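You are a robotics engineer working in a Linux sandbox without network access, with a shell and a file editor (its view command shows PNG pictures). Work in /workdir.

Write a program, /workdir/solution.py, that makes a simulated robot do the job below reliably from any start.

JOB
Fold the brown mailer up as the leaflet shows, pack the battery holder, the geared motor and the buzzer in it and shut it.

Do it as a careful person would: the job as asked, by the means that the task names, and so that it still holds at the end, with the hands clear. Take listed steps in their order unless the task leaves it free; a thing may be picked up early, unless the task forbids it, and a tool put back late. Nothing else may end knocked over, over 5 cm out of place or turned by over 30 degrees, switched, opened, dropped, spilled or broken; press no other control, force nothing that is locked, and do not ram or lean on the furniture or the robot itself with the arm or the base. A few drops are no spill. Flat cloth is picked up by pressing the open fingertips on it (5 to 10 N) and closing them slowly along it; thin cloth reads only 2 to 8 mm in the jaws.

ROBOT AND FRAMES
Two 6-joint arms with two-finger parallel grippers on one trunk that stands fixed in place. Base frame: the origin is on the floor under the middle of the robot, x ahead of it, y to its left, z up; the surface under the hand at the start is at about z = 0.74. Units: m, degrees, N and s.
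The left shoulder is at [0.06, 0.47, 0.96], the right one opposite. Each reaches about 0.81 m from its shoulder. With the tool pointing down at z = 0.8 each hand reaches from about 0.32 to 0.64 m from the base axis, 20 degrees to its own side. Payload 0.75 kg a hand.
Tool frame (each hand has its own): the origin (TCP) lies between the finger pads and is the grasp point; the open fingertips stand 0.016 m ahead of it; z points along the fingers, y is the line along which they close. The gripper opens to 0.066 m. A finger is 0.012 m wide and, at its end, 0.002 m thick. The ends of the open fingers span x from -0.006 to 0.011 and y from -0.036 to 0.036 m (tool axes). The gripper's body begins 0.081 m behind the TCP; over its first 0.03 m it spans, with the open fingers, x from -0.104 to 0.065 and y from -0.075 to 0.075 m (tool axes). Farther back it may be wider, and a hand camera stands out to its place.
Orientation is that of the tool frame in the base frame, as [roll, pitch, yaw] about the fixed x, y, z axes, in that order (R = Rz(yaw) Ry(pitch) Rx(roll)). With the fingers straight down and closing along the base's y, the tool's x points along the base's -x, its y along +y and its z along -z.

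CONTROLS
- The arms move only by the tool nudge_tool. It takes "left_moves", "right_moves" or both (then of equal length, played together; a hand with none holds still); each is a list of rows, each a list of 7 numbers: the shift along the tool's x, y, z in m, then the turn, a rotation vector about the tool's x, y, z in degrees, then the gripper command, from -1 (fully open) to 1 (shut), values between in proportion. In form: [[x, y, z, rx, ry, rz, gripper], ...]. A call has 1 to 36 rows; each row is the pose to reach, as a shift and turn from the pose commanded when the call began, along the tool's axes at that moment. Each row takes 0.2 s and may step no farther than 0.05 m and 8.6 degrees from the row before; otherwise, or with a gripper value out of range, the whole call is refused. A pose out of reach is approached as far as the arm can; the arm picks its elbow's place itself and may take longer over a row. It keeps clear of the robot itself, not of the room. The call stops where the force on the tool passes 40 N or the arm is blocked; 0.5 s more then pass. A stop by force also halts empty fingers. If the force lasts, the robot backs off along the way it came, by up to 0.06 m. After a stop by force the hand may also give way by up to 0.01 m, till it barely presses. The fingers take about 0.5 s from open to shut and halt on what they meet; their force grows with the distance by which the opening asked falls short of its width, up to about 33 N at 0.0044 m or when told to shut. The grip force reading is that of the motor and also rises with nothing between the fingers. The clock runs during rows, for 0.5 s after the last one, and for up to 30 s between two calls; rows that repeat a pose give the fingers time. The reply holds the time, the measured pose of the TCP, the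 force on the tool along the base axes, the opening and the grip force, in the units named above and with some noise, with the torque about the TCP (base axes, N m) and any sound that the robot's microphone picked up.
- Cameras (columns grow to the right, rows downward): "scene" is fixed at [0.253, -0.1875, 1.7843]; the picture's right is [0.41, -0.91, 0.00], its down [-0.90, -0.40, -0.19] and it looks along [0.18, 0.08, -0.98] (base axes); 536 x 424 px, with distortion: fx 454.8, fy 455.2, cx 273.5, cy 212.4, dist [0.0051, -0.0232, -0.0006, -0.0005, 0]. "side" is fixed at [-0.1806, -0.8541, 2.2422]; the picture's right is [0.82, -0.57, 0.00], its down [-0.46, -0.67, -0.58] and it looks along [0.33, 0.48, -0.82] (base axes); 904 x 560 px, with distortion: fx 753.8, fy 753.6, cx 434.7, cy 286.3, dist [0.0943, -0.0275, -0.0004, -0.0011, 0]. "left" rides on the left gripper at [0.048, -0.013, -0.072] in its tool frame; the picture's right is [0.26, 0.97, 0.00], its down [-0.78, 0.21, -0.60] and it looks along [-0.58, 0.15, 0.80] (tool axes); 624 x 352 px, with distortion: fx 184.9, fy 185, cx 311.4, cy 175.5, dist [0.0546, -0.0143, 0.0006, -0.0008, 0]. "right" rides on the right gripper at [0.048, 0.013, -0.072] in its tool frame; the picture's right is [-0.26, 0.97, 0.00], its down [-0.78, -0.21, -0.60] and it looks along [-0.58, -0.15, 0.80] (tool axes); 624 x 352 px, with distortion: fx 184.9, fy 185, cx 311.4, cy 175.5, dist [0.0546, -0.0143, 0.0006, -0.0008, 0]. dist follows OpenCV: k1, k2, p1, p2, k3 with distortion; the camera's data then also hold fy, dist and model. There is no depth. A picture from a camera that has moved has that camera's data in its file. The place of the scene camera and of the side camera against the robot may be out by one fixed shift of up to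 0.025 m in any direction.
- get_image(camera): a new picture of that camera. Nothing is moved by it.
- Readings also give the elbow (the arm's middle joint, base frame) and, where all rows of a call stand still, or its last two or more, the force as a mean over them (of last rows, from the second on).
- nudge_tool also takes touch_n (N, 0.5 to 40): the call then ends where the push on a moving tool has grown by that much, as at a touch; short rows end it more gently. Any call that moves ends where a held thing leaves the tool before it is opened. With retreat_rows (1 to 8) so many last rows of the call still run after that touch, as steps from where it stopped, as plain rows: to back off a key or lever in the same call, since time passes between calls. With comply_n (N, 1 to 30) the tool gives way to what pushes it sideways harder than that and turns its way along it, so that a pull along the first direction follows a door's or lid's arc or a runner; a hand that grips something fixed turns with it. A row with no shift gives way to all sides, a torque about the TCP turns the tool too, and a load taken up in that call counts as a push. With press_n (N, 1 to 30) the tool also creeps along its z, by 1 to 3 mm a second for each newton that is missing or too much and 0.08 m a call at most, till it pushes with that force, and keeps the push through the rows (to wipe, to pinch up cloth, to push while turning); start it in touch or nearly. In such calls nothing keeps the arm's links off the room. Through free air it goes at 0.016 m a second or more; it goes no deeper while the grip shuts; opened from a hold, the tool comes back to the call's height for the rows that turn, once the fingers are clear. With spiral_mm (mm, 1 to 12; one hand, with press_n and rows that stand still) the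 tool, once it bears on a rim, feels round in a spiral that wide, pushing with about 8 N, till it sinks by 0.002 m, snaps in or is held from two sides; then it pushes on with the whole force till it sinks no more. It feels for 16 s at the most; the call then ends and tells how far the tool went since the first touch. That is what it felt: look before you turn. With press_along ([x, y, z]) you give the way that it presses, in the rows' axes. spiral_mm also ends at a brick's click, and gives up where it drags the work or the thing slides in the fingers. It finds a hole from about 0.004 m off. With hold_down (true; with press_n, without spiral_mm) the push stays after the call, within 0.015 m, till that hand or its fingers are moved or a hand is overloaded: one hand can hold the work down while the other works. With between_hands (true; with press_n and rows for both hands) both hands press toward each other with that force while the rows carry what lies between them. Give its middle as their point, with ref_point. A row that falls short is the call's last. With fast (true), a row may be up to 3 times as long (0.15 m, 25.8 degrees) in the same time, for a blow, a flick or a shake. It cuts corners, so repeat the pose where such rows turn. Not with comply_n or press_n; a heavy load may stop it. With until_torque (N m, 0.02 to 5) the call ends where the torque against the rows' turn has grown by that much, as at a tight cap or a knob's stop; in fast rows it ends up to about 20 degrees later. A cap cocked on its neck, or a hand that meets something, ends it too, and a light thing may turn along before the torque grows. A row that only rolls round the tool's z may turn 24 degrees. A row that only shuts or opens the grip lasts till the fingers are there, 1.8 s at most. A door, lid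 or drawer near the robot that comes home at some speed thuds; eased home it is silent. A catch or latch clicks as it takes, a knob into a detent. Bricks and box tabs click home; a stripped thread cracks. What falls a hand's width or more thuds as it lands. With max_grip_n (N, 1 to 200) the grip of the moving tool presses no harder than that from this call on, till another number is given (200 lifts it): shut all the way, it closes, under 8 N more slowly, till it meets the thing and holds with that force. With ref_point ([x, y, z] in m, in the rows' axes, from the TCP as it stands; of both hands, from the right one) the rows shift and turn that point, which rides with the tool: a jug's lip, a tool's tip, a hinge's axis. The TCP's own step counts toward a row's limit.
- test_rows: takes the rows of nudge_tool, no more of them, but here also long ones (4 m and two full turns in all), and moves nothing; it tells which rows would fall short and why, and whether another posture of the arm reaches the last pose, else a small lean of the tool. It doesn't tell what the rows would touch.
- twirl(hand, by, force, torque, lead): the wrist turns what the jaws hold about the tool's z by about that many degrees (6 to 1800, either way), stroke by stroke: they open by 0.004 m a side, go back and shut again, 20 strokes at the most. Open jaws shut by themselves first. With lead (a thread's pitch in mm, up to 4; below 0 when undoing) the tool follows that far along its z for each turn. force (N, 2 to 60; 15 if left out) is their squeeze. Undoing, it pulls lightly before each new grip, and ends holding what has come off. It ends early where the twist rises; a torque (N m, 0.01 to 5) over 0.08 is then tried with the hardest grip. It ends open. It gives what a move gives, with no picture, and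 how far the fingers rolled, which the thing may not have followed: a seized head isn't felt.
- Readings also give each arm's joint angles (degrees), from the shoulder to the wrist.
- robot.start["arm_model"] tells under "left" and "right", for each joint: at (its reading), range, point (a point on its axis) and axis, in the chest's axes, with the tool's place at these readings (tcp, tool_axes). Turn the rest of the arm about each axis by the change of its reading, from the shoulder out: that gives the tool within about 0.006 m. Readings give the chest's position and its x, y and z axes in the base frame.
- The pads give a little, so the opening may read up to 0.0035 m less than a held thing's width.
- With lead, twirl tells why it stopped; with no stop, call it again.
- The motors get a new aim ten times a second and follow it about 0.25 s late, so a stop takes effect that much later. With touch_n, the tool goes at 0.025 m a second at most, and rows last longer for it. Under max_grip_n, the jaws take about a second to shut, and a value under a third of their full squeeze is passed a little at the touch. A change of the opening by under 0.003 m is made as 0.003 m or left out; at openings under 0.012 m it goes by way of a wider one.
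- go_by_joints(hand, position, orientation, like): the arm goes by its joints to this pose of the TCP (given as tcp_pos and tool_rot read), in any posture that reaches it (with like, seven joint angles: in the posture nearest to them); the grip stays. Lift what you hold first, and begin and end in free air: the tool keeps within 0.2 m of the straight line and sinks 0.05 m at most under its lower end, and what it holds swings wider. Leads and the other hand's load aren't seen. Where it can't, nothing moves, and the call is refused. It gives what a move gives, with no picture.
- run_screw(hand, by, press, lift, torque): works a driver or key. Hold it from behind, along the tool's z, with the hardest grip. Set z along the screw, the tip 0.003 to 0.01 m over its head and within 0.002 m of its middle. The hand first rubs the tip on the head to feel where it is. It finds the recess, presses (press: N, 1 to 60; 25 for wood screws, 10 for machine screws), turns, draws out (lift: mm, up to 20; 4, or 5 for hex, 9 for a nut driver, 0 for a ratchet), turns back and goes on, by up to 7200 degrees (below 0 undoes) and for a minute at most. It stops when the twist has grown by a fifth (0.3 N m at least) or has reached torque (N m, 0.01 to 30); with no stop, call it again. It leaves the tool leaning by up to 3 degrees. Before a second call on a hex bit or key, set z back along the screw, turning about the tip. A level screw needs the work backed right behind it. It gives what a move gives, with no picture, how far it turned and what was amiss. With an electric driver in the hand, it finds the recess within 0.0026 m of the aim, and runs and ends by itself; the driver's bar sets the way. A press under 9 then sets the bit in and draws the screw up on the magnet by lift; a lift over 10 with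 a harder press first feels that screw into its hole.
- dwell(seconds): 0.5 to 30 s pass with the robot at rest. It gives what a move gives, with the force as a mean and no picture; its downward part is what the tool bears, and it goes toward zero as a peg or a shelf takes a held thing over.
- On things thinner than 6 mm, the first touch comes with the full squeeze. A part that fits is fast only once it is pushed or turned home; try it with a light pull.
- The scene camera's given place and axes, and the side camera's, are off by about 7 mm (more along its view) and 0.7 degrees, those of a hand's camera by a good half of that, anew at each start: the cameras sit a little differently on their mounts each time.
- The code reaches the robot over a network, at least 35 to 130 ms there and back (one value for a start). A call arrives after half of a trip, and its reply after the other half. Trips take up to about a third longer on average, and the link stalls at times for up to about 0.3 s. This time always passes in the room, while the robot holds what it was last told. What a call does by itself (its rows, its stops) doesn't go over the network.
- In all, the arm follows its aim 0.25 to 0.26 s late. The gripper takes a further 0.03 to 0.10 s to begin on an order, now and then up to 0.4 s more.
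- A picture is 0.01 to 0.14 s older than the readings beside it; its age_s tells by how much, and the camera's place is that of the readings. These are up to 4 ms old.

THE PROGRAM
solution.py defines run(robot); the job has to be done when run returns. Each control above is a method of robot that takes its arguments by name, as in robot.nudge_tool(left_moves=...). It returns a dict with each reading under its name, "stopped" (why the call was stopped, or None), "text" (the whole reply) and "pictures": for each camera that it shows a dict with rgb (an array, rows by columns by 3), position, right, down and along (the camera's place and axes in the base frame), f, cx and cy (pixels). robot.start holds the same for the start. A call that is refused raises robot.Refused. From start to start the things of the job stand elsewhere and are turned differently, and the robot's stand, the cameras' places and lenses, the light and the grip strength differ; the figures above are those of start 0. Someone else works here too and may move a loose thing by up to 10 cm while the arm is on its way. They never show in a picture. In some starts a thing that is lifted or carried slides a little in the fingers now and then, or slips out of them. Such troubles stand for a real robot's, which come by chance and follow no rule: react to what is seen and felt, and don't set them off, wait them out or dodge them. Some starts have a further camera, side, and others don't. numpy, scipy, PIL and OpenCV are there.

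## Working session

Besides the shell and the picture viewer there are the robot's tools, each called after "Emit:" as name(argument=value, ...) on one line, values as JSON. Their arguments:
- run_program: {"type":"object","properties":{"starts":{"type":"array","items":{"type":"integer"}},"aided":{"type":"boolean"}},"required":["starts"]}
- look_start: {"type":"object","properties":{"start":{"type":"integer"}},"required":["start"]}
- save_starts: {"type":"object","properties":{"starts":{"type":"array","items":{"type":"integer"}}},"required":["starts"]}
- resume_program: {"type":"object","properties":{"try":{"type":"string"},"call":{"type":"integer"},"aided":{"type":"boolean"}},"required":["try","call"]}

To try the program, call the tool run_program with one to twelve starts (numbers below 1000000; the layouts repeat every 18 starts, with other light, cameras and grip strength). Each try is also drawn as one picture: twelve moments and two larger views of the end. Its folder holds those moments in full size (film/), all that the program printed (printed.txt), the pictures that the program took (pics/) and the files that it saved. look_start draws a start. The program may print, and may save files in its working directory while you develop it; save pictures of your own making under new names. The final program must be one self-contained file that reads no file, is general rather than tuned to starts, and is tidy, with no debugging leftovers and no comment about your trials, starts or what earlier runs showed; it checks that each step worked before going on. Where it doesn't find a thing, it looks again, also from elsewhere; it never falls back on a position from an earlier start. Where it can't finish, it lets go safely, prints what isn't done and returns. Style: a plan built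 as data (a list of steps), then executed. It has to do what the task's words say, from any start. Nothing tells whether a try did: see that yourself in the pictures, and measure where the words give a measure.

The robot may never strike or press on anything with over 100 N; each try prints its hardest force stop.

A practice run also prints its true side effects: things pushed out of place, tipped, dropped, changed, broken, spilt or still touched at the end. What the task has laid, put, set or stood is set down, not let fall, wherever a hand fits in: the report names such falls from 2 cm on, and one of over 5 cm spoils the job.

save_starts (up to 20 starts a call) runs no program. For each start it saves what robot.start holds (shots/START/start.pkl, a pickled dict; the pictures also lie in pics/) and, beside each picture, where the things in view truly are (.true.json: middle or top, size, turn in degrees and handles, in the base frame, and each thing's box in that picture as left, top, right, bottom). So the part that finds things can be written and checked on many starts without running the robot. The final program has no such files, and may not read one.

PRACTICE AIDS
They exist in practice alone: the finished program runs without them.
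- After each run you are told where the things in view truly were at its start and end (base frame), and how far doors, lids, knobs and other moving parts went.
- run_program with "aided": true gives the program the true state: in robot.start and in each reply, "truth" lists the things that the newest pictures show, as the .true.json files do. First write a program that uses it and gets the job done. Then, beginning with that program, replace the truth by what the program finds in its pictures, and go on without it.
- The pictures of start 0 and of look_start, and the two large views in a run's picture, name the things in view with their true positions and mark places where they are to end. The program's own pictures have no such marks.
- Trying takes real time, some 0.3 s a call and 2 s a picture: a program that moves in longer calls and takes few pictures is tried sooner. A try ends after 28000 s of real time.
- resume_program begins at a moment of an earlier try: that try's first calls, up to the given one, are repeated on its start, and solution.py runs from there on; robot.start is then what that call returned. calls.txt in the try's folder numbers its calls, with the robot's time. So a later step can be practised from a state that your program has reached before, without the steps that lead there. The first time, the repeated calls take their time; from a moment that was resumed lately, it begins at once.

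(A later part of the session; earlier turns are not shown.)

View /workdir/runs/069_start107/film.png

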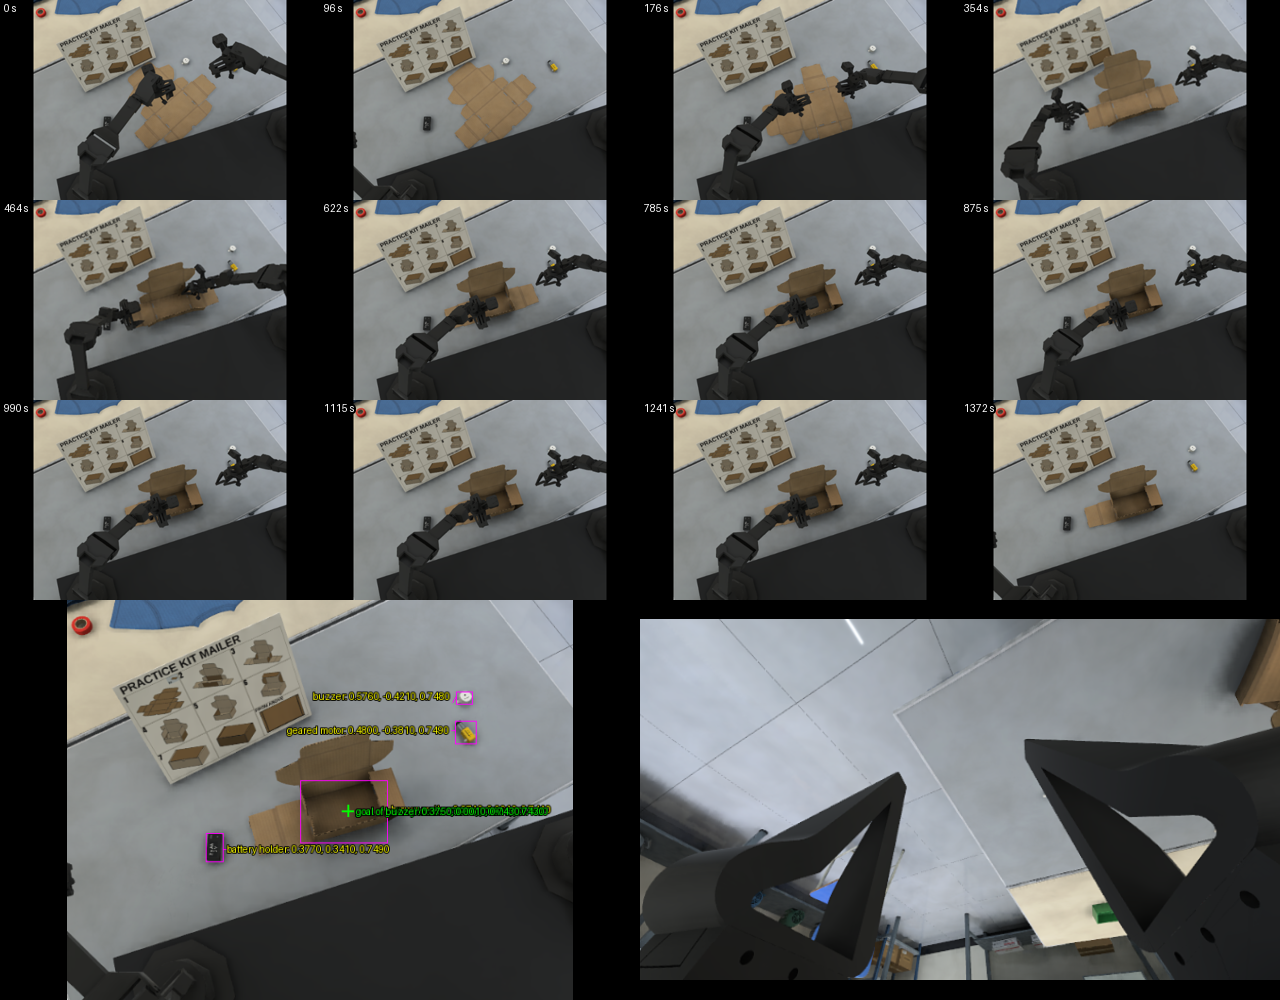

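```bash
cd /workdir; cp solution.py dev/solution_069.py; ls runs/069_start107 runs/069_start107/pics | head -30; ls runs/069_start107/pics | wc -l; cat src/70_fold.py
```

```text
runs/069_start107:
calls.txt
film
film.png
pics
printed.txt
solution.py

runs/069_start107/pics:
000_left.json
000_left.png
000_right.json
000_right.png
000_scene.json
000_scene.png
000_side.json
000_side.png
003_scene.json
003_scene.png
006_scene.json
006_scene.png
009_left.json
009_left.png
011_left.json
011_left.png
014_left.json
014_left.png
016_left.json
016_left.png
019_left.json
264
# ---------------------------------------------------------------- holding the box

def post(rig, hand, x_hint=-EY):
    """Where a hand waits beside the box, with its camera on it; it waits higher if the lid points its way."""
    if -OWN[hand] * rig.B[1, 1] > 0.7:
        return stop(hand, squared(rig.B), [0.33, 0, 0.27], inward(65), x_hint, OPEN)
    return stop(hand, squared(rig.B), [0.24, 0, 0.11], inward(50), x_hint, OPEN)


def watch(rig):
    rig.fly({hand: post(rig, hand) for hand in HANDS})
    see(rig)


def pin(rig, hand, X, Y, dip, x_hint=-EY, width=0.0):
    """Holds the card down on the table with the fingertips."""
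    def at(height, force=0):
        return stop(hand, squared(rig.B), [X, Y, height], inward(dip), x_hint, width, push=-force * EZ)

    rig.fly({hand: at(0.05)})
    confirm(rig)
    rig.go(hand, at(0.012), 0.02)
    rig.go(hand, [at(0.0045), at(0.0038, 23)], 0.004)
    confirm(rig, OTHER[hand])


def pin_side(rig, hand):
    """Pins a flat side panel with both fingertips, so that the box cannot turn."""
    rig.fly({hand: post(rig, hand, EX)})
    pin(rig, hand, 0.158, 0, 46, EX, OPEN)


def unpin(rig, hand, height=0.05):
    rig.leave(hand, [rig.arms[hand].shifted(up * EZ) for up in (0.001, height)])


def on_front(hand, B, X, dip, width=0.0, height=0.038, wall=90, lift=0.0, force=0.0):
    """The fingers astride the front wall, which stands at the angle wall."""
    upward = np.array([0, -cosd(wall), sind(wall)])
    return stop(hand, B, [X, -WALL_Y, MID + lift] + height * upward, -sind(dip) * upward - cosd(dip) * EX, EX, width,
                push=-force * EZ)


def take_front(rig, hand, at, squeeze):
    """Grips the front wall from above; at gives the hand's stops for a place of the box."""
    rig.fly({hand: at(rig.B, width=0.04, height=0.09)})
    confirm(rig, OTHER[hand])
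    rig.go(hand, at(rig.B, width=0.04), 0.015)
    rig.settle(hand)
    rig.carry(hand, [at(rig.B)] * 4, max_grip_n=squeeze)


def leave_front(rig, hand, at, B):
    rig.leave(hand, [at(B), *[at(B, width=0.03)] * 2, at(B, width=0.03, height=0.09)], 0.02, max_grip_n=200)


# ---------------------------------------------------------------- the front and back walls

def ray(angle):
    return np.array([cosd(angle), 0, sind(angle)])


def scooping(hand, W, X, Y, height):
    """The lower of the open fingers close over the table, to slide under a raised edge."""
    return stop(hand, W, [X, Y, height], inward(40), width=OPEN, finger=EX)


def under_flap(hand, W, crease, length, Y, angle, dip, depth, force, width):
    """The lower finger behind a flap that stands at this angle, its tip by depth within the flap's edge."""
    tip = [crease, Y, MID] + length * ray(angle) - depth * ray(max(angle, dip - 6)) - 0.0028 * ray(angle + 90)
    return stop(hand, W, tip, inward(dip), width=width, finger=EX, push=force * ray(angle + 90))


def pry_tuck(rig):
    """Levers the tuck up, one fingertip on the lid and one at the edge, so that a finger can get under it."""
    def at(lean, width, force=0, up=0.0):
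        return stop(hand, squared(rig.B), [TUCK_Y - 0.002, 0, 2 * MID + up], inward(88.3 + lean), width=0.064,
                    finger=-EX, push=force * inward(79 if lean else 90))._replace(width=width)

    hand = lid_side(rig)
    rig.fly({hand: at(0, OPEN, up=0.05)})
    confirm(rig, hand)
    rig.go(hand, at(0, OPEN, up=0.012), 0.02)
    rig.go(hand, at(0, OPEN, up=0.004), 0.004)
    rig.settle(hand, 0.0005, 3)
    rig.go(hand, [at(0, OPEN), at(0, OPEN, 26)], 0.003)
    rig.expect({'tuck': 9})
    for lean, squeeze in ((0, 13), (3, 13), (6, 17), (10, 17), (16, 19), (34, 21)):
        rig.go(hand, at(lean, 0, 26), 0.004, max_grip_n=squeeze)
        if rig.arms[hand].width < 0.05:
            break
    eased = partial(at, lean / 3)
    rig.leave(hand, [eased(0, 16), eased(OPEN, 10), eased(OPEN), eased(OPEN, up=0.04)], 0.01)
    see(rig)


def raise_back(rig):
    """Carries the tuck's edge up and over, so that the lid levers the back wall off the table."""
    def carrying(angle, force):
        dip, depth = np.interp(angle, [0, 30, 110], [40, 26, 20]), np.interp(angle, [30, 70], [0.019, 0.03])
        return under_flap(hand, W, WALL_Y, TUCK_END - WALL_Y, 0, angle, dip, depth, force, OPEN)

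    hand = lid_side(rig)
    pin(rig, OTHER[hand], 0.015, 0, 58)
    W = squared(rig.B)
    rig.fly({hand: scooping(hand, W, 0.335, 0, 0.025)})
    rig.go(hand, scooping(hand, W, 0.312, 0, 0.0025), 0.02)
    rig.settle(hand)
    rig.go(hand, scooping(hand, W, 0.286, 0, 0.0025))
    rig.expect({'back': 52, 'lid': 1, 'tuck': 12})
    rig.go(hand, [carrying(angle, 1.7) for angle in range(6, 111, 8)], 0.015)
    rig.wait(8)
    rig.go(hand, [carrying(angle, 0) for angle in range(102, 39, -10)], 0.025)
    unpin(rig, OTHER[hand])
    rig.fly({hand: rig.arms[hand].shifted(0.09 * rig.B[:3, 1])})
    watch(rig)


def fold_front(rig):
    """Rocks the box back by its lid, gets a finger under the front wall and folds that over."""
    def on_lid(length, angle):
        return stop(holder, squared(rig.B), WALL_Y * EX + length * ray(slope + angle), inward(95))

    def folding(angle, force):
        dip, width = np.interp(angle, [15, 90, 150], [40, 28, 30]), np.interp(angle, [30, 90], [OPEN, 0.03])
        return under_flap(hand, squared(rig.B), WALL_Y, WALL_HEIGHT, -0.04, angle, dip, 0.018, force, width)

    def low(X, height):
        return scooping(hand, squared(rig.B), X, -0.04, height)

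    holder = lid_side(rig)
    hand = OTHER[holder]
    slope = rig.angles['back'] + 0.72 * rig.angles['lid']
    rig.fly({hand: [low(0.2, 0.09), low(0.18, 0.02)], holder: [on_lid(0.28, 12), on_lid(0.22, 9)]})
    confirm(rig)
    rig.go(holder, on_lid(0.22, -9), 0.008)
    rig.go(hand, [low(0.145, 0.005), low(0.108, 0.005)])
    rig.go(holder, on_lid(0.22, 9))
    rig.angles['front'] = 11
    pin(rig, holder, 0.011, 0.014, 76)
    rig.expect({'front': 87})
    rig.go(hand, [folding(angle, 6) for angle in range(15, 151, 15)], 0.006)
    rig.wait(30)
    rig.leave(hand, [folding(angle, 0) for angle in range(135, 74, -15)] + [low(0.16, 0.07)], 0.012)
    unpin(rig, holder, 0.16)
    rig.fly({holder: rig.arms[holder].shifted(0.04 * (EZ + rig.B[:3, 1]))})
    watch(rig)


def carry_to_bench(rig):
    """Lifts the box by its front wall and sets it down with the lid away from the robot."""
    hand = OTHER[lid_side(rig)]
    at = partial(on_front, hand, X=0, dip=90, wall=rig.angles['front'])
    rig.fly({hand: stop(hand, squared(rig.B), [0.16, -0.04, 0.12], -EZ, width=0.04)})
    take_front(rig, hand, at, 20)
    rig.carry(hand, [at(between(rig.B, rig.bench, share), lift=0.012) for share in np.linspace(0, 1, 5)], 0.012)
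    rig.B = rig.bench
    rig.go(hand, at(rig.B), 0.005)
    leave_front(rig, hand, at, rig.B)
    rig.fly({hand: post(rig, hand, EX)})
    watch(rig)


def fold_back(rig):
    """Pushes the lid over from behind, close to the back wall, until that wall will stand upright."""
    def behind(angle, force=0, gap=0.0, out=0.0):
        X, Y, off, azimuth, dip = (np.interp(angle, [45, 95, 120, 145], values) for values in (
            (0.125, 0.09, 0.075, 0.075), (0.2, 0.154, 0.144, 0.144), (0.01, 0.004, 0.003, 0.003),
            (191, 205, 205, 195), (14, 12, 20, 30)))
        angles = {'back': angle, 'lid': np.interp(angle, [120, 146], [lid + 4, 2]) if force else lid}
        return stop(hand, rig.B, outside('lid', angles, X + out, Y, off + gap), way(azimuth, dip), -EZ,
                    push=force * frames(angles)['lid'][:3, 2])

    hand = lid_hand(rig)
    pin_side(rig, OTHER[hand])
    first, lid = rig.angles['back'], rig.angles['lid']
    rig.fly({hand: [post(rig, hand, EX), behind(first, gap=0.012, out=0.07), behind(first, gap=0.012)]})
    rig.expect({'back': 84, 'lid': lid})
    rig.go(hand, [behind(angle, 4) for angle in np.linspace(first, 146, 11)[1:]], 0.012)
    rig.wait(30)
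    rig.leave(hand, [behind(angle) for angle in range(130, 69, -15)] + [behind(70, out=0.09)], 0.02)
    unpin(rig, OTHER[hand])
    watch(rig)


# ---------------------------------------------------------------- the ears and the sides

EAR_FOLDED = 72


def sweep_flap(rig, hand, name, at, force):
    """Over-folds an upright flap with the side of the shut fingers; at gives their stop for each of its angles."""
    first = rig.angles[name]
    rig.fly({hand: [at(first, gap=0.013, out=0.05), at(first, gap=0.013)]})
    rig.expect({name: 92})
    rig.go(hand, [at(angle, force) for angle in np.linspace(first, 150, 13)[1:]], 0.008)
    rig.wait(30)
    rig.leave(hand, [at(angle) for angle in (135, 120, 100, 78)] + [at(78, out=0.07)], 0.02)


def finger_gap(angle):
    """How far the fingertips' middle stands off an upright flap that they touch."""
    return np.interp(angle, [0, 30, 90, 150], [0.009, 0.005, 0.0005, 0.004])


def fold_ears(rig, hand):
    def at(wall, angle, force=0, gap=0.0, out=0.0):
        name = f'right {wall} ear'
        angles = {wall: rig.angles[wall], name: angle}
        Y, azimuth = (0.0705, 180 - 0.08 * angle) if wall == 'back' else (-0.0705, 186)
        tip = outside(name, angles, 0.138, Y, finger_gap(angle) + gap) + out * np.array([1, 0, 0.6])
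        return stop(hand, rig.B, tip, way(azimuth, 38), push=force * frames(angles)[name][:3, 2])

    pin_side(rig, OTHER[hand])
    for wall in ('back', 'front'):
        if rig.angles[f'{hand} {wall} ear'] < EAR_FOLDED:
            sweep_flap(rig, hand, f'{hand} {wall} ear', partial(at, wall), 3)
    unpin(rig, OTHER[hand])
    watch(rig)


def on_inner(outer, top, inner, X, Y, gap=0.001):
    return outside('right inner', {'right outer': outer, 'right top': top, 'right inner': inner}, X, Y, gap)


def prebend_side(rig, hand):
    """With a finger under the side's end, stands the side up, bends its inner wall over, and lets it spring back."""
    def raising(angle):
        dip, width = np.interp(angle, [10, 96], [40, 28]), np.interp(angle, [30, 90], [OPEN, 0.04])
        return under_flap(hand, rig.B, SIDE_X, SIDE_END - SIDE_X, -0.02, angle, dip, 0.025, 2, width)

    rig.expect({f'{hand} outer': 45, f'{hand} top': 35})
    rig.go(hand, [raising(angle) for angle in range(8, 97, 8)], 0.012)
    rig.go(hand, [stop(hand, rig.B, on_inner(90, roll / 2, roll / 2, 0.213, -0.02, 0.0015), inward(28), width=0.04,
                       finger=EX, push=3 * ray(180 + roll)) for roll in (30, 45, 60, 75, 85)], 0.008)
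    rig.wait(5)
    rig.leave(hand, [stop(hand, rig.B, on_inner(outer, top, 0, 0.205, 0.004), inward(28))
                     for outer, top in ((90, 80), (90, 80), (70, 60), (48, 42), (30, 30))], 0.01)


def seat_back(rig, hand):
    """Nudges the back wall upright by the lid's wing, for the side can only close over an ear that stands square."""
    def at(X, Y):
        return stop(hand, rig.B, [X, Y, 0.125], inward(25))

    rig.go(hand, [at(0.23, 0.02), at(0.18, 0.117), at(0.125, 0.117)], 0.02)
    rig.go(hand, at(0.125, 0.047), 0.006)
    rig.leave(hand, [at(0.125, 0.09), at(0.17, 0.09), at(0.23, 0.02)])
    rig.expect({'back': 85})


def roll_side(rig, hand):
    """Rolls the inner wall over the ears and down, then squeezes and rocks it until its tabs find their slots."""
    def astride(outer, roll, gap=0.0, shut=False, lean=0, out=0.0):
        top = np.interp(roll, [0, 30, 105], [0, 20, 90])
        X, Y = np.interp(roll, [60, 180], [0.034, 0.054]), np.interp(roll, [60, 180], [0.004, 0.012])
        tip = on_inner(outer, top, roll - top, INNER_X + X, Y, 0.001 + gap)
        dip = np.interp(roll, [50, 90, 130, 160], [34, 56, 82, 96]) - lean
        width = 0.06 if outer < 90 else min((0.1008 + gap - tip[0]) / sind(dip) - 0.002, 0.064)
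        skew = np.interp(dip, [55, 80], [0, 35])
        return stop(hand, rig.B, tip + out * EX + shut * width / 2 * way(0, 90 - dip),
                    cosd(skew) * inward(dip) + sind(skew) * EY, width=0.0 if shut else width, finger=-EX)

    rig.go(hand, [astride(28, 28), astride(45, 40)], 0.012)
    rig.expect({f'{hand} outer': 55, f'{hand} top': 50, f'{hand} inner': 50})
    rig.go(hand, [astride(60, 45), astride(75, 50), astride(89.9, 54)], 0.006)
    rig.go(hand, [astride(90, roll) for roll in (65, 78, 90, 103, 116, 130, 145, 160, 166)], 0.006)
    rig.go(hand, [astride(90, 172, shut=True)] * 4, max_grip_n=200)
    for leans in ((8, 16, 0), (16, 0), (20, 0), (20, 0)):
        for lean in leans:
            rig.go(hand, [astride(90, 178, shut=True, lean=lean)] * 2)
        if rig.arms[hand].width < 0.011:
            break
    else:
        raise Trouble('the tabs did not find their slots')
    rig.expect({f'{hand} outer': 90, f'{hand} top': 78, f'{hand} inner': 102})
    rig.leave(hand, [astride(90, roll, gap=0.004) for roll in (172, 160, 145, 130, 110, 90, 70, 50)]
              + [astride(90, 50, gap=0.004, out=0.05)], 0.01)


def lock_side(rig, hand):
    """Presses on the side's top until the tabs have clicked home."""
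    def at(X, height, force=0):
        return stop(hand, rig.B, [X, 0.004, height], inward(34), push=-force * EZ)

    rig.fly({hand: [at(0.125, 0.095), at(0.084, 0.085)]})
    for force in (20, 30):
        rig.go(hand, [at(0.084, 0.073), *[at(0.084, 0.071, force)] * 3], 0.005)
        if rig.clicks:
            break
    rig.leave(hand, [at(0.084, 0.073), at(0.084, 0.085), at(0.16, 0.1)])
    if not rig.clicks:
        raise Trouble('the tabs did not click home')
    locked = {f'{hand} {name}': angle for name, angle in
              (('front ear', 90), ('back ear', 90), ('outer', 90), ('top', 81), ('inner', 99))}
    locked.update(front=89.5, back=89, lid=0.5)
    rig.angles.update(locked)
    rig.locked |= set(locked)
    rig.unsure, rig.clicks = [], 0


def fold_side(rig, hand):
    """One hand holds the box by its front wall, and lifts it to let the other under the flat side."""
    holder = OTHER[hand]
    at, low = partial(on_front, holder, X=0.04, dip=59, height=0.042), partial(scooping, hand, rig.bench, Y=-0.02)
    rig.fly({holder: post(rig, holder, EX)})
    take_front(rig, holder, at, 20)
    rig.carry(holder, [at(rig.B, lift=0.024), at(rig.bench, lift=0.024)], 0.008)
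    rig.B = rig.bench
    rig.angles['front'] = 89
    lies_flat = rig.angles[f'{hand} outer'] < 25
    if lies_flat:
        rig.fly({hand: [low(0.28, height=0.03), low(0.275, height=0.012)]})
        rig.go(hand, [low(0.255, height=0.007), low(0.22, height=0.007)])
        rig.angles[f'{hand} outer'] += 6
    rig.go(holder, [at(rig.bench), at(rig.bench, force=10)], 0.005)
    confirm(rig, hand)
    if lies_flat:
        prebend_side(rig, hand)
    if not rig.clicks:
        if f'{holder} inner' not in rig.locked:
            seat_back(rig, hand)
        roll_side(rig, hand)
    lock_side(rig, hand)
    leave_front(rig, holder, at, rig.bench)
    rig.fly({holder: post(rig, holder, EX)})
    watch(rig)
```

```bash
cd /workdir && sed -n 255,330p runs/069_start107/calls.txt | cut -c1-200; ls runs/069_start107/pics | grep png | tr '\n' ' '; cat dev/spy.py
```

```text
255 675.3 s nudge_tool
256 676.1 s nudge_tool
257 677.6 s nudge_tool
258 678.8 s nudge_tool
259 680.5 s nudge_tool
260 681.9 s nudge_tool
261 687.5 s nudge_tool
262 689.0 s nudge_tool
263 689.8 s go_by_joints
264 692.6 s nudge_tool
265 696.4 s nudge_tool
266 699.9 s nudge_tool
267 707.7 s nudge_tool
268 715.5 s nudge_tool
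269 723.3 s nudge_tool
270 731.1 s nudge_tool
271 738.9 s nudge_tool
272 746.7 s nudge_tool
273 754.5 s nudge_tool
274 758.5 s nudge_tool
275 759.4 s nudge_tool
276 760.2 s go_by_joints
277 761.2 s nudge_tool
278 762.4 s nudge_tool
279 763.8 s nudge_tool
280 766.4 s nudge_tool
281 767.8 s nudge_tool
282 769.4 s go_by_joints
283 771.3 s go_by_joints
284 775.0 s nudge_tool
285 775.0 s get_image
286 775.1 s get_image
287 775.2 s get_image
288 782.3 s nudge_tool
289 784.7 s nudge_tool
290 784.7 s get_image
291 784.8 s get_image
292 786.6 s nudge_tool
293 787.6 s nudge_tool
294 788.6 s nudge_tool
295 791.2 s nudge_tool
296 792.5 s nudge_tool
297 794.7 s nudge_tool
298 794.8 s get_image
299 794.9 s get_image
300 798.7 s nudge_tool
301 801.7 s nudge_tool
302 805.0 s nudge_tool
303 808.0 s nudge_tool
304 811.8 s nudge_tool
305 814.9 s nudge_tool
306 822.9 s nudge_tool
307 830.7 s nudge_tool
308 838.5 s nudge_tool
309 839.5 s nudge_tool
310 840.5 s nudge_tool
311 841.2 s go_by_joints
312 842.2 s nudge_tool
313 843.0 s go_by_joints
314 844.2 s nudge_tool
315 845.3 s nudge_tool
316 847.7 s nudge_tool
317 848.5 s nudge_tool
318 850.1 s go_by_joints
319 852.1 s go_by_joints
320 855.7 s nudge_tool
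321 855.8 s get_image
322 855.9 s get_image
323 856.0 s get_image
324 862.5 s nudge_tool
325 864.7 s nudge_tool
326 864.8 s get_image
327 864.9 s get_image
328 866.7 s nudge_tool
329 867.7 s nudge_tool
330 868.6 s nudge_tool
000_left.png 000_right.png 000_scene.png 000_side.png 003_scene.png 006_scene.png 009_left.png 011_left.png 014_left.png 016_left.png 019_left.png 021_left.png 024_left.png 027_left.png 032_right.png 034_right.png 037_right.png 039_right.png 042_right.png 045_right.png 047_right.png 050_right.png 053_scene.png 056_scene.png 059_right.png 067_right.png 070_scene.png 076_scene.png 077_left.png 078_right.png 080_scene.png 086_scene.png 087_left.png 088_right.png 090_scene.png 096_scene.png 097_left.png 098_right.png 100_scene.png 105_scene.png 106_left.png 107_right.png 109_scene.png 114_scene.png 115_left.png 116_right.png 118_scene.png 119_left.png 120_right.png 122_scene.png 123_left.png 138_scene.png 139_left.png 140_right.png 142_scene.png 145_scene.png 146_left.png 158_scene.png 159_left.png 160_right.png 162_scene.png 167_scene.png 170_scene.png 171_right.png 179_scene.png 180_left.png 181_right.png 184_scene.png 185_left.png 196_scene.png 197_left.png 198_right.png 201_scene.png 204_scene.png 205_right.png 213_scene.png 214_left.png 215_right.png 218_scene.png 221_scene.png 222_right.png 235_scene.png 236_left.png 237_right.png 240_scene.png 243_scene.png 244_left.png 257_scene.png 258_left.png 259_right.png 262_scene.png 263_right.png 272_scene.png 273_right.png 316_scene.png 317_left.png 318_right.png 321_scene.png 322_right.png 329_scene.png 330_right.png 353_scene.png 354_left.png 355_right.png 358_scene.png 359_right.png 366_scene.png 367_right.png 400_scene.png 401_left.png 402_right.png 405_scene.png 406_right.png 413_scene.png 414_right.png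 446_scene.png 447_left.png 448_right.png 451_scene.png 452_right.png 459_scene.png 460_right.png 492_scene.png 493_left.png 494_right.png 497_scene.png 498_right.png 504_scene.png 505_right.png 537_scene.png 538_left.png 539_right.png 

# ======================================================================== dev harness (never in the final file)
import pickle, os, sys, types, inspect, traceback, time
np.set_printoptions(precision=1, suppress=True, linewidth=200)
def LOG(*a): print(*a, file=open('log.txt', 'a'))
def _where():
    skip = ('f', '_where', 'play', 'both', 'go', 'fly', 'take', 'look', 'execute', 'run', '_run', 'act', 'see', '<listcomp>', '<module>', '<lambda>', 'wait')
    fs = [f for f in inspect.stack(0) if f.frame.f_globals is globals() and f.function not in skip]
    return '<'.join('%s:%d' % (f.function, f.lineno) for f in fs)
def true_angles(T):
    ren = {'front wall': 'front', 'back wall': 'back', 'tuck flap': 'tuck'}
    return {ren.get(n, n.replace(' wall top', ' top').replace(' wall', '').replace(' lid wing', ' wing')): t['now'] for n, t in T.items() if 'now' in t}
def short(n): return n if ' ' not in n else ''.join(w[0] for w in n.split()).upper()
class Spy:
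    def __init__(s, robot, n=0): s.r = robot; s.n = n; s.start = robot.start; s.Refused = robot.Refused; s.truth = {}; s.rig = None; s.clock = 0
    def __getattr__(s, name):
        def f(**kw):
            try: r = getattr(s.r, name)(**kw)
            except s.Refused as e: LOG('   REFUSED', name, _where(), str(e)[:200]); s.n += COUNT_REFUSED; raise
            s.n += 1; s.clock = r.get('clock', s.clock)
            if name == 'get_image':
                pickle.dump((r['pictures'][kw['camera']], r.get('truth')), open('p%03d_%s.pkl' % (s.n, kw['camera']), 'wb'))
                s.truth.update({t['name'].replace('brown mailer ', ''): {**t, 'n': s.n} for t in r.get('truth', [])})
            line = '[%d] %.0fs %s %s' % (s.n, s.clock, kw.get('camera', name[:5]), _where())
            if name != 'get_image' and s.rig:
                for h, a in s.rig.arms.items():
                    if h + '_moves' in kw or name == 'dwell' or kw.get('hand') == h:
                        a.take(r); B = s.rig.B if s.rig.B is not None else np.eye(4); p = apply(inv(B) @ a.tool(), TIP); aim = apply(inv(B) @ a.tool(a.aim), TIP)
                        line += ' | %s %s off%s F%s w%.1f' % (h[0], p * 1e3, (p - aim) * 1e3, np.round(np.array(r[h + '_ft_force']) @ B[:3, :3]).astype(int), a.width * 1e3)
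            print(line, file=open('moves.txt', 'a')); print('[%d] %s' % (s.n, r['text']), file=open('texts.txt', 'a'))
            for l in r['text'].split('\n'):
                if any(w in l for w in ('sound', 'heard', 'click', 'short', 'reach', 'itself', 'stopped')): LOG('   [%d] %s: %s' % (s.n, _where(), l[:200]))
            return r
        return f
COUNT_REFUSED = 0
def _dump(obj, path):
    m = types.ModuleType(__name__); m.__dict__.update(globals()); sys.modules[__name__] = m; pickle.dump(obj, open(path, 'wb'))
def checkpoint(rig, name):
    spy = rig.robot; rig.robot = None; fm = {h: a.finger_marks for h, a in rig.arms.items()}
    for a in rig.arms.values(): a.finger_marks = []
    _dump((rig, spy.n), name + '.pkl'); rig.robot = spy
    for h, a in rig.arms.items(): a.finger_marks = fm[h]
class _U(pickle.Unpickler):
    def find_class(s, m, n): return globals()[n] if n in globals() and not m.startswith(('numpy', 'scipy')) else super().find_class(m, n)
def xyz(B): return '(%.3f %.3f %.1f)' % (*B[:2, 3], np.degrees(heading(B)))
def true_place(rig, name):
    t = rig.robot.truth.get(name)
    return t and flat(*t.get('centre', t.get('top', t.get('middle')))[:2], np.radians(t['yaw']))
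def versus(rig, name, T):
    P = true_place(rig, name)
    if P is None or rig.B is None: return ''
    if not hasattr(rig, 'G'): rig.G = rig.B @ inv(true_place(rig, 'brown mailer'))
    D = inv(rig.G @ P) @ T; tilt = rig.robot.truth[name].get('tilt', 0)
    return 'err(%.1f %.1f %.1f)' % (*D[:2, 3] * 1e3, np.degrees(heading(D))) + (' tilt%s' % tilt if tilt else '')
_see, _fit_card, _find_thing, _plan, _covered, _register = see, fit_card, find_thing, build_plan, contents, register
FITS = []
def fit_card(*a, **k): FITS.append(_fit_card(*a, **k)); return FITS[-1]
def see(rig, hands=HANDS):
    checkpoint(rig, 's%03d' % (rig.robot.n + 1)); had = getattr(rig, 'logged', {}); FITS.clear(); t0 = time.process_time()
    try: _see(rig, hands)
    finally:
        T = true_angles(rig.robot.truth); n = rig.robot.n
        show = [c for c in CREASES if abs(rig.angles[c] - had.get(c, (0, 0))[0]) > 2.5 or abs(T.get(c, 0) - had.get(c, (0, 0))[1]) > 2.5]
        rig.logged = {**had, **{c: (rig.angles[c], T.get(c, 0)) for c in show}}
        LOG(' [%d] %s' % (n - len(hands), _where().split('<')[-1]), xyz(rig.B), versus(rig, 'brown mailer', rig.B), ','.join('%d/%d' % (f.good.sum(), f.expected.sum()) for f in FITS),
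            ' '.join('%s=%.0f' % (short(c), rig.angles[c]) + ('(%.0f)' % T[c] if c in T else '') for c in show))
def register(view, B, shake):
    f = _register(view, B, shake); D = log6(inv(B) @ f.cameras[0] @ inv(view.T) @ B); print('[%d] reg %d/%d' % (RIG.robot.n, f.good.sum(), f.expected.sum()), D[:3] * 1e3, np.degrees(D[3:]), file=open('moves.txt', 'a')); return f
def find_thing(view, name, window=WORKSPACE):
    T, s = _find_thing(view, name, window); LOG(' [%d] %s %.2f' % (RIG.robot.n, name, s), xyz(T), versus(RIG, name, T)); return T, s
def contents(*a):
    c = _covered(*a); LOG(' [%d] covered %d' % (RIG.robot.n, 4 * len(c))); return c
_carry = Rig.carry; DROPS = {}; COUNT = {}
def _dropping(rig, hand, stops, step=0.01, **kw):
    k = COUNT[NOW] = COUNT.get(NOW, -1) + 1
    if (NOW, k) in DROPS:
        arm = rig.arms[hand]; rows = arm.rows(stops, step); rows = rows[:1 + int(DROPS[NOW, k] * len(rows))]; wide = rows[-1].copy(); wide[6] = min(arm.width + 0.012, OPEN)
        rig.play({hand: np.r_[rows, [wide] * 3, [rows[-1]] * 5]}); stops = arm.shifted(np.zeros(3))
        LOG('   DROPPED [%d] at' % rig.robot.n, apply(inv(rig.B) @ arm.tool(), TIP) * 1e3)
    return _carry(rig, hand, stops, step, **kw)
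Rig.carry = _dropping
class Enough(BaseException): pass
def build_plan():
    def wrap(i, step):
        def act(rig):
            global NOW; NOW = i
            if i > LAST: checkpoint(rig, 'ck%02d' % i); LOG('STEP', i, 'call', rig.robot.n, '(not run)'); raise Enough
            first = not os.path.exists('ck%02d.pkl' % i)
            if first: checkpoint(rig, 'ck%02d' % i)
            LOG('STEP' if first else 'AGAIN', i, step.what, 'call', rig.robot.n, 't=%.0f' % rig.robot.clock)
            try: step.act(rig)
            except Trouble as e: LOG('   TROUBLE [%d]' % rig.robot.n, str(e)[:150], ['%s:%d' % (f.name, f.lineno) for f in traceback.extract_tb(e.__traceback__)][1:4]); raise
            if i == 0: LOG('  ', xyz(rig.B), versus(rig, 'brown mailer', rig.B), *('%s %s' % (h, np.degrees(a.flaws[12:])) for h, a in rig.arms.items()))
            if i == 1: LOG('  ', xyz(rig.sideways), xyz(rig.bench), np.round(rig.table, 2).tolist())
        return step._replace(act=act)
    return [wrap(i, step) for i, step in enumerate(_plan())][FIRST:]
def run(robot):
    global RIG
    if RESUME: rig, n = _U(open(RESUME, 'rb')).load(); rig.robot = Spy(robot, n)
    else: rig = Rig(Spy(robot))
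    RIG = rig.robot.rig = rig
    if DROP:
        r = np.random.default_rng(int(1e4 * abs(sum(robot.start['left_joint angles']))) + DROP)
        for i in (13, 14, 15):
            if r.random() < 0.6: DROPS[i, 2] = r.random()
        if r.random() < 0.4: DROPS[7, 1] = r.random()
        if r.random() < 0.3: DROPS[11 + r.integers(2), 1] = r.random()
    try: undone = execute(rig, build_plan())
    except Enough: return
    withdraw(rig); rig.look('scene')
    LOG('END', [s.what for s in undone][:1], 'calls', rig.robot.n, 't=%.0f' % rig.robot.clock, ' '.join('%s=%.0f' % (short(c), a) for c, a in true_angles(rig.robot.truth).items()))
    print('Not done: ' + undone[0].what if undone else 'done')
```

```bash
cd /workdir && python3 - <<'E'
import cv2,numpy as np
d='runs/069_start107/pics/'
def L(n,crop=None,s=1):
    im=cv2.imread(d+n+'.png')
    if crop: im=im[crop[1]:crop[3],crop[0]:crop[2]]
    im=cv2.resize(im,(624,352),interpolation=cv2.INTER_CUBIC); im=np.clip(im*1.3,0,255).astype(np.uint8); cv2.putText(im,n,(5,20),0,0.6,(0,255,255),2); return im
a=np.vstack([np.hstack([L('273_right',(150,0,474,183)),L('318_right',(150,0,474,183))]),np.hstack([L('317_left',(150,0,474,183)),L('330_right',(150,0,474,183))])])
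cv2.imwrite('/tmp/a.png',a)
E
cat src/40_arm.py
```

```text
# ---------------------------------------------------------------- the arms

SHOULDER = {'left': np.array([0.06, 0.47, 0.96]), 'right': np.array([0.06, -0.47, 0.96])}
UPPER_ARM, FOREARM, HAND = np.array([0.06, 0, 0.3]), 0.3, 0.1997
JOINT_AXES = (2, 1, 1, 2, 1, 2)
JOINT_SIGNS = {'left': np.array([-1, 1, 1, -1, 1, -1]), 'right': np.ones(6)}
JOINT_LOW, JOINT_HIGH = np.radians([[-174, -103, 3, -174, -104, -174], [174, 69, 177, 174, 125, 174]])
MASSES = [(1, 0.8, (0.02, 0, 0.21)), (2, 0.32, (0, 0, 0.1)), (3, 0.41, (0, 0, -0.05)), (4, 0.115, (0, 0, 0.04)),
          (5, 0.85, (-0.015, 0, -0.105))]                       # joint, kilograms, place in the joint's frame
SAG = np.radians([0, 0.14, 0.11, 0.55, 0.15, 0])                # for each N m of the arm's weight
GIVE = np.radians([0.75, 0.15, 0.16, 0.8, 0.35, 2.0])           # for each N m that the tool exerts
PLAY = np.radians([0.12, 0.1, 0.42, 0.18, 0.2, 0.22])           # by how much friction keeps a joint short
PLAY_UNDER_LOAD = np.radians([0, 0.075, 0, 0, 0, 0])
FLAW_SPREAD = np.repeat([0.003, 0.005, 0.005, 0.008, 0.015, 0.06], 3)   # stand, camera mount and joint zeros
OPEN, TIP = 0.066, np.array([0.0035, 0, 0.0153])
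REACH, CLEAR_OF_TRUNK = 0.58, 0.26                              # the wrist's greatest radius and its least x


def chain(hand, q):
    """The frame after each joint; the last is the tool's."""
    R, axes = np.eye(3), []
    for angle, axis in zip(q, JOINT_AXES):
        R = R @ (rz if axis == 2 else ry)(angle)
        axes.append(R)
    elbow = SHOULDER[hand] + axes[1] @ UPPER_ARM
    wrist = elbow + axes[2][:, 2] * FOREARM
    return list(map(pose, axes, (SHOULDER[hand], SHOULDER[hand], elbow, wrist, wrist, wrist + R[:, 2] * HAND)))


def joints_for(hand, T, near):
    """The joint angles nearest to near that put the tool at T, or None."""
    wrist = T[:3, 3] - T[:3, 2] * HAND - SHOULDER[hand]
    a, b, d = np.linalg.norm(UPPER_ARM), FOREARM, np.linalg.norm(wrist)
    if d >= a + b:
        return None
    crook = np.arctan2(UPPER_ARM[0], UPPER_ARM[2])
    q1 = np.arctan2(wrist[1], wrist[0])
    q2 = np.arctan2(np.hypot(*wrist[:2]), wrist[2]) - np.arccos((a * a + d * d - b * b) / (2 * a * d)) - crook
    q3 = np.pi - np.arccos((a * a + b * b - d * d) / (2 * a * b)) + crook
    M = (rz(q1) @ ry(q2 + q3)).T @ T[:3, :3]
    postures = np.array([[q1, q2, q3, np.arctan2(s * M[1, 2], s * M[0, 2]), s * np.arccos(np.clip(M[2, 2], -1, 1)),
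                          np.arctan2(s * M[2, 1], -s * M[2, 0])] for s in (1, -1)])
    change = (postures - near + np.pi) % (2 * np.pi) - np.pi
    return near + change[np.abs(change).sum(1).argmin()]


def within_limits(q, margin=0.0):
    return q is not None and (q > JOINT_LOW + margin).all() and (q < JOINT_HIGH - margin).all()


def joint_torques(hand, q, push):
    """The torques on the joints from the arm's weight, and those that make the tool exert the wrench push."""
    links = chain(hand, q)
    weight, load = np.zeros((2, 6))
    for j, (T, k) in enumerate(zip(links, JOINT_AXES)):
        axis, origin = T[:3, k], T[:3, 3]
        moment = sum(mass * (apply(links[i], place) - origin) for i, mass, place in MASSES if i >= j)
        weight[j] = 9.81 * (moment[0] * axis[1] - moment[1] * axis[0])
        load[j] = axis @ (np.cross(links[-1][:3, 3] - origin, push[:3]) + push[3:])
    return weight, load


Stop = namedtuple('Stop', 'T width push')


def way(azimuth, dip):
    return np.array([cosd(dip) * cosd(azimuth), cosd(dip) * sind(azimuth), -sind(dip)])


def inward(dip):
    return way(180, dip)


def stop(hand, B, tip, along, x_hint=-EY, width=0.0, finger=None, push=(0, 0, 0)):
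    """A place on a hand's way, given in the frame B with X toward the hand's own side.

    tip is where the fingertips are, or the one that lies toward finger; push is the force that they exert.
    """
    mirror = np.array([OWN[hand], 1, 1])
    z = unit(mirror * along)
    y = unit(np.cross(z, mirror * x_hint))
    offset = TIP if finger is None else TIP + EY * np.sign(y @ (mirror * finger)) * (width / 2 + 0.001)
    T = B @ pose(np.c_[np.cross(y, z), y, z], mirror * tip) @ pose(p=-offset)
    force = B[:3, :3] @ (mirror * push)
    return Stop(T, width, np.r_[force, np.cross(T[:3, :3] @ offset, force)])


class Arm:
    """One arm's readings, its flaws as the survey found them, and what it was last told."""

    def __init__(self, hand, start):
        self.hand, self.flaws, self.finger_marks = hand, np.zeros(18), []
        self.lag, self.opening = np.zeros(6), OPEN
        self.take(start)
        self.halt()
        self.trail = [self.row()]               # the rows played since it left free air, in step with the other arm's
        self.given_mount = inv(self.read) @ View(start['pictures'][hand]).given

    def take(self, reply):
        rotation = Rotation.from_euler('xyz', reply[f'{self.hand}_tool_rot'], degrees=True)
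        self.read = pose(rotation.as_matrix(), reply[f'{self.hand}_tcp_pos'])
        self.width = reply[f'{self.hand}_grip_width']
        rough = np.radians(np.delete(reply[f'{self.hand}_joint angles'], 2)) * JOINT_SIGNS[self.hand]
        fine = joints_for(self.hand, self.read, rough)
        self.q = fine if fine is not None and np.abs(fine - rough).max() < 0.02 else rough

    def halt(self):
        """After a stop the measured pose counts as commanded, and the motors keep their lead over it."""
        self.command, self.aim, self.strained = self.read, self.q, self.q
        self.push, self.bias = np.zeros((2, 6))
        self.kept = self.lead(joint_torques(self.hand, self.q, self.push)[0])

    def lead(self, weight):
        """How far the motors have to aim beyond the joints, against weight and friction."""
        return (PLAY + PLAY_UNDER_LOAD * np.abs(weight)) * self.lag - SAG * weight

    def stand(self, flaws):
        return pose(p=SHOULDER[self.hand]) @ exp6(flaws[:6]) @ pose(p=-SHOULDER[self.hand])

    def tool(self, q=None, flaws=None):
        """Where the tool truly is at these joint readings."""
        flaws = self.flaws if flaws is None else flaws
        return self.stand(flaws) @ chain(self.hand, (self.q if q is None else q) + flaws[12:])[-1]

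    def mount(self, flaws=None):
        return self.given_mount @ exp6((self.flaws if flaws is None else flaws)[6:12])

    def joints(self, T, near):
        q = joints_for(self.hand, inv(self.stand(self.flaws)) @ T, near + self.flaws[12:])
        return None if q is None else q - self.flaws[12:]

    def order(self, q, push):
        """Sets the command that brings the joints to q against weight and friction, with the tool exerting push."""
        weight, load = joint_torques(self.hand, q, push)
        strained = q + GIVE * load
        self.lag = np.clip(self.lag + (strained - self.strained) / np.radians(0.1), -1, 1)
        self.aim, self.strained, self.push = q, strained, push
        self.command = chain(self.hand, strained + self.lead(weight) - self.kept + self.bias)[-1]

    def moves(self, rows):
        """Orders these rows, and returns them in the form that nudge_tool takes."""
        back, moves = inv(self.command), []
        for row in rows:
            self.order(row[:6], row[7:])
            self.opening, move = row[6], log6(back @ self.command)
            moves.append(np.r_[move[:3], np.degrees(move[3:]), np.clip(1 - 2 * row[6] / OPEN, -1, 1)].tolist())
        return moves

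    def shifted(self, by, width=None):
        """The stop that lies this far from the present aim, without any push."""
        return Stop(pose(p=by) @ self.tool(self.aim), self.opening if width is None else width, np.zeros(6))

    def row(self):
        return np.r_[self.aim, self.opening, self.push]

    def in_free_air(self):
        self.trail, self.bias = [self.row()] * len(self.trail), np.zeros(6)

    def line(self, q, T, n):
        """Joint aims for n even steps from q to T; the hand rolls the long way round where the short one is barred."""
        A = self.tool(q)
        lean = Rotation.align_vectors([T[:3, 2]], [A[:3, 2]])[0].as_rotvec()
        roll = heading((turn(lean) @ A[:3, :3]).T @ T[:3, :3])
        shares, path = np.arange(1, n + 1) / n, []
        for k in shares:
            q = self.joints(pose(turn(lean * k) @ A[:3, :3] @ rz(roll * k), A[:3, 3] + (T - A)[:3, 3] * k), q)
            if q is None:
                raise Trouble(f'a place is beyond the reach of the {self.hand} hand')
            path.append(q)
        path = np.array(path)
        path[:, 5] -= shares * 2 * np.pi * np.round(q[5] / (2 * np.pi))
        if not within_limits(path):
            raise Trouble(f'a joint of the {self.hand} arm would pass its limit')
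        return path

    def rows(self, stops, step):
        """Rows of joint aims, opening and push along straight lines through the stops."""
        rows = [self.row()]
        for T, width, push in [stops] if isinstance(stops, Stop) else stops:
            q, had, wanted = rows[-1][:6], rows[-1][6:], np.r_[width, push]
            eighth = log6(inv(self.tool(q)) @ self.tool(self.line(q, T, 8)[0]))
            n = 1 + int(max(8 * np.linalg.norm(eighth[:3]) / step, 8 * np.linalg.norm(eighth[3:]) / np.radians(6),
                            abs(width - had[0]) / 0.02, np.linalg.norm(push[:3] - had[1:4]) / 4))
            rows.extend(np.c_[self.line(q, T, n), np.linspace(had, wanted, n + 1)[1:]])
        return np.array(rows[1:])


def drawn_out(rows, n):
    """n rows at even steps along these."""
    old, new = np.linspace(0, 1, len(rows)), np.linspace(0, 1, n)
    return np.stack([np.interp(new, old, column) for column in np.transpose(rows)], 1)


class Rig:
    """The robot's controls, and what is known of the things on the table."""

    def __init__(self, robot):
        self.robot = robot
        self.arms = {hand: Arm(hand, robot.start) for hand in HANDS}
        self.clicks = 0                         # those heard from the side that is being folded
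        self.scene = None                       # the scene camera's true pose
        self.table = None                       # lines that bound the part of the table that is known to be free
        self.sideways = self.bench = None       # the two places at which the box is worked on
        self.B, self.angles = None, {}          # the box frame and the crease angles
        self.unsure, self.locked = [], set()    # creases that have moved since the last look, and that cannot move
        self.things = {}                        # where each thing lies on the table
        self.contents = None                    # the part of the box's floor that was covered before the last pick

    def expect(self, angles):
        """Notes the angles at which creases should come to rest, for the next look to test."""
        self.angles.update(angles)
        self.locked -= set(angles)
        self.unsure = [name for name in CREASES if name in angles or name in self.unsure]

    def take(self, reply):
        """Notes a reply's readings. Returns why the call ended early, if it did."""
        self.clicks += reply['text'].count('click')
        why = reply['stopped'] or ''.join(re.findall('.*out of reach.*', reply['text']))
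        for arm in self.arms.values():
            arm.take(reply)
            if why:
                arm.halt()
        return why

    @contextmanager
    def ordering(self):
        """Takes back what was noted of an order if the robot refuses it."""
        before = [vars(arm).copy() for arm in self.arms.values()]
        try:
            yield
        except self.robot.Refused as refusal:
            for arm, state in zip(self.arms.values(), before):
                vars(arm).update(state)
            raise Trouble(str(refusal)) from None

    def jump(self, hand, q):
        """Moves by the joints, in free air. This also ends the lead that a stop has left in the motors."""
        arm = self.arms[hand]
        with self.ordering():
            arm.bias, arm.kept = np.zeros((2, 6))
            arm.order(q, np.zeros(6))
            why = self.take(self.robot.go_by_joints(
                hand=hand, position=arm.command[:3, 3].tolist(),
                orientation=Rotation.from_matrix(arm.command[:3, :3]).as_euler('xyz', degrees=True).tolist(),
                like=np.insert(np.degrees(q * JOINT_SIGNS[hand]), 2, 0).tolist()))
        arm.in_free_air()
        if why:
            raise Trouble(why)

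    def play(self, paths, check_grip=None, **options):
        """Plays the hands' rows together, the shorter path drawn out to the length of the longer.

        Card that springs off the fingers stops a call as a lost thing does; the hands go on unless check_grip objects.
        """
        n, hands, done, stops = max(map(len, paths.values())), list(paths), 0, 0
        rows = {hand: drawn_out([arm.row(), *paths.get(hand, [])], n + 1) for hand, arm in self.arms.items()}
        while done < n:
            with self.ordering():
                moves = {f'{hand}_moves': self.arms[hand].moves(rows[hand][done + 1:][:36]) for hand in hands}
                why = self.take(self.robot.nudge_tool(**moves, **options))
            reached = done + 36
            if why:
                last = done + max(map(int, re.findall(r'row (\d+)', why)), default=0)
                reached = min(range(max(last - 3, done), min(last + 1, n)),
                              key=lambda k: sum(np.abs(rows[hand][k, :6] - self.arms[hand].q).sum() for hand in hands))
            for hand, arm in self.arms.items():
                arm.trail.extend(rows[hand][done + 1:reached + 1])
            done = reached
            if why:
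                hands, stops = HANDS, stops + 1
                if 'left the tool' not in why or stops > 4:
                    raise Trouble(why)
                if check_grip:
                    self.wait(1)
                    check_grip()

    def retrace(self):
        """Takes both hands back into free air by the way they came."""
        trails = {hand: np.array(arm.trail[::-1]) for hand, arm in self.arms.items()}
        n = 2 + max(np.flatnonzero(np.diff(trail, axis=0).any(1)).max(initial=0) for trail in trails.values())
        self.play({hand: np.r_[np.linspace(self.arms[hand].row(), trail[0], 5), trail[:n]]
                   for hand, trail in trails.items()})

    def both(self, stops, step=0.01, **options):
        self.play({hand: self.arms[hand].rows(own, step) for hand, own in stops.items()}, **options)

    def go(self, hand, stops, step=0.01, **options):
        self.both({hand: stops}, step, **options)

    def carry(self, hand, stops, step=0.01, thickness=2 * MID, **options):
        """Moves a hand whose fingers are shut on something, and checks that it stays between them."""
        def check_grip():
            if self.arms[hand].width < 0.25 * thickness:
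                self.arms[hand].in_free_air()
                raise Trouble(f'the {hand} hand is empty')

        self.go(hand, stops, step, check_grip=check_grip, **options)
        check_grip()

    def leave(self, hand, stops, step=0.015, **options):
        """Takes a hand off the work, into free air."""
        self.go(hand, stops, step, **options)
        self.arms[hand].in_free_air()

    def fly(self, stops):
        """A quick move through free air, with the grip's full force allowed again."""
        arms = [self.arms[hand] for hand in stops]
        for arm in arms:
            arm.in_free_air()
        self.both(stops, 0.03, max_grip_n=200)
        for arm in arms:
            arm.in_free_air()
            if arm.kept.any() and arm.tool()[2, 3] > TABLE + 0.08:
                self.jump(arm.hand, arm.aim)

    def swing(self, hand, q):
        """Moves along a straight line in the joints, and rests at its end."""
        arm = self.arms[hand]
        tools = [arm.tool(on_the_way) for on_the_way in np.linspace(arm.aim, q, 21)]
        steps = np.array([log6(inv(A) @ B) for A, B in zip(tools, tools[1:])]).reshape(-1, 2, 3)
        n = 1 + int(20 * (np.linalg.norm(steps, axis=2) / [0.032, np.radians(6.5)]).max())
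        last = np.r_[q, OPEN, np.zeros(6)]
        self.play({hand: np.r_[np.linspace(arm.row(), last, n + 1)[1:], [last, last]]})
        arm.in_free_air()

    def settle(self, hand, tolerance=0.001, tries=2):
        """Takes up what friction has left between a free hand and its aim."""
        arm = self.arms[hand]
        for _ in range(tries):
            if np.linalg.norm((arm.tool() - arm.tool(arm.aim))[:3, 3]) < tolerance:
                return
            short = arm.aim - arm.q
            off = np.abs(short) > np.radians([0.06, 0.06, 0.08, 0.2, 0.12, 0.4])
            arm.bias = arm.bias + np.where(off & (np.sign(short) * arm.lag >= 0.5), 0.9 * short, 0)
            arm.lag = np.where(off, np.sign(short), arm.lag)
            self.play({hand: [arm.row()] * 2})

    def wait(self, seconds):
        self.take(self.robot.dwell(seconds=seconds))

    def look(self, camera):
        view = View(self.robot.get_image(camera=camera)['pictures'][camera])
        if camera in HANDS:
            arm = self.arms[camera]
            q = joints_for(camera, view.given @ inv(arm.given_mount), arm.q)
            arm.q = arm.q if q is None else q
            view.T = arm.tool() @ arm.mount()
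            view.mask_fingers(arm.mount(), arm.width)
        elif self.scene is not None:
            view.T = self.scene
        return view
```

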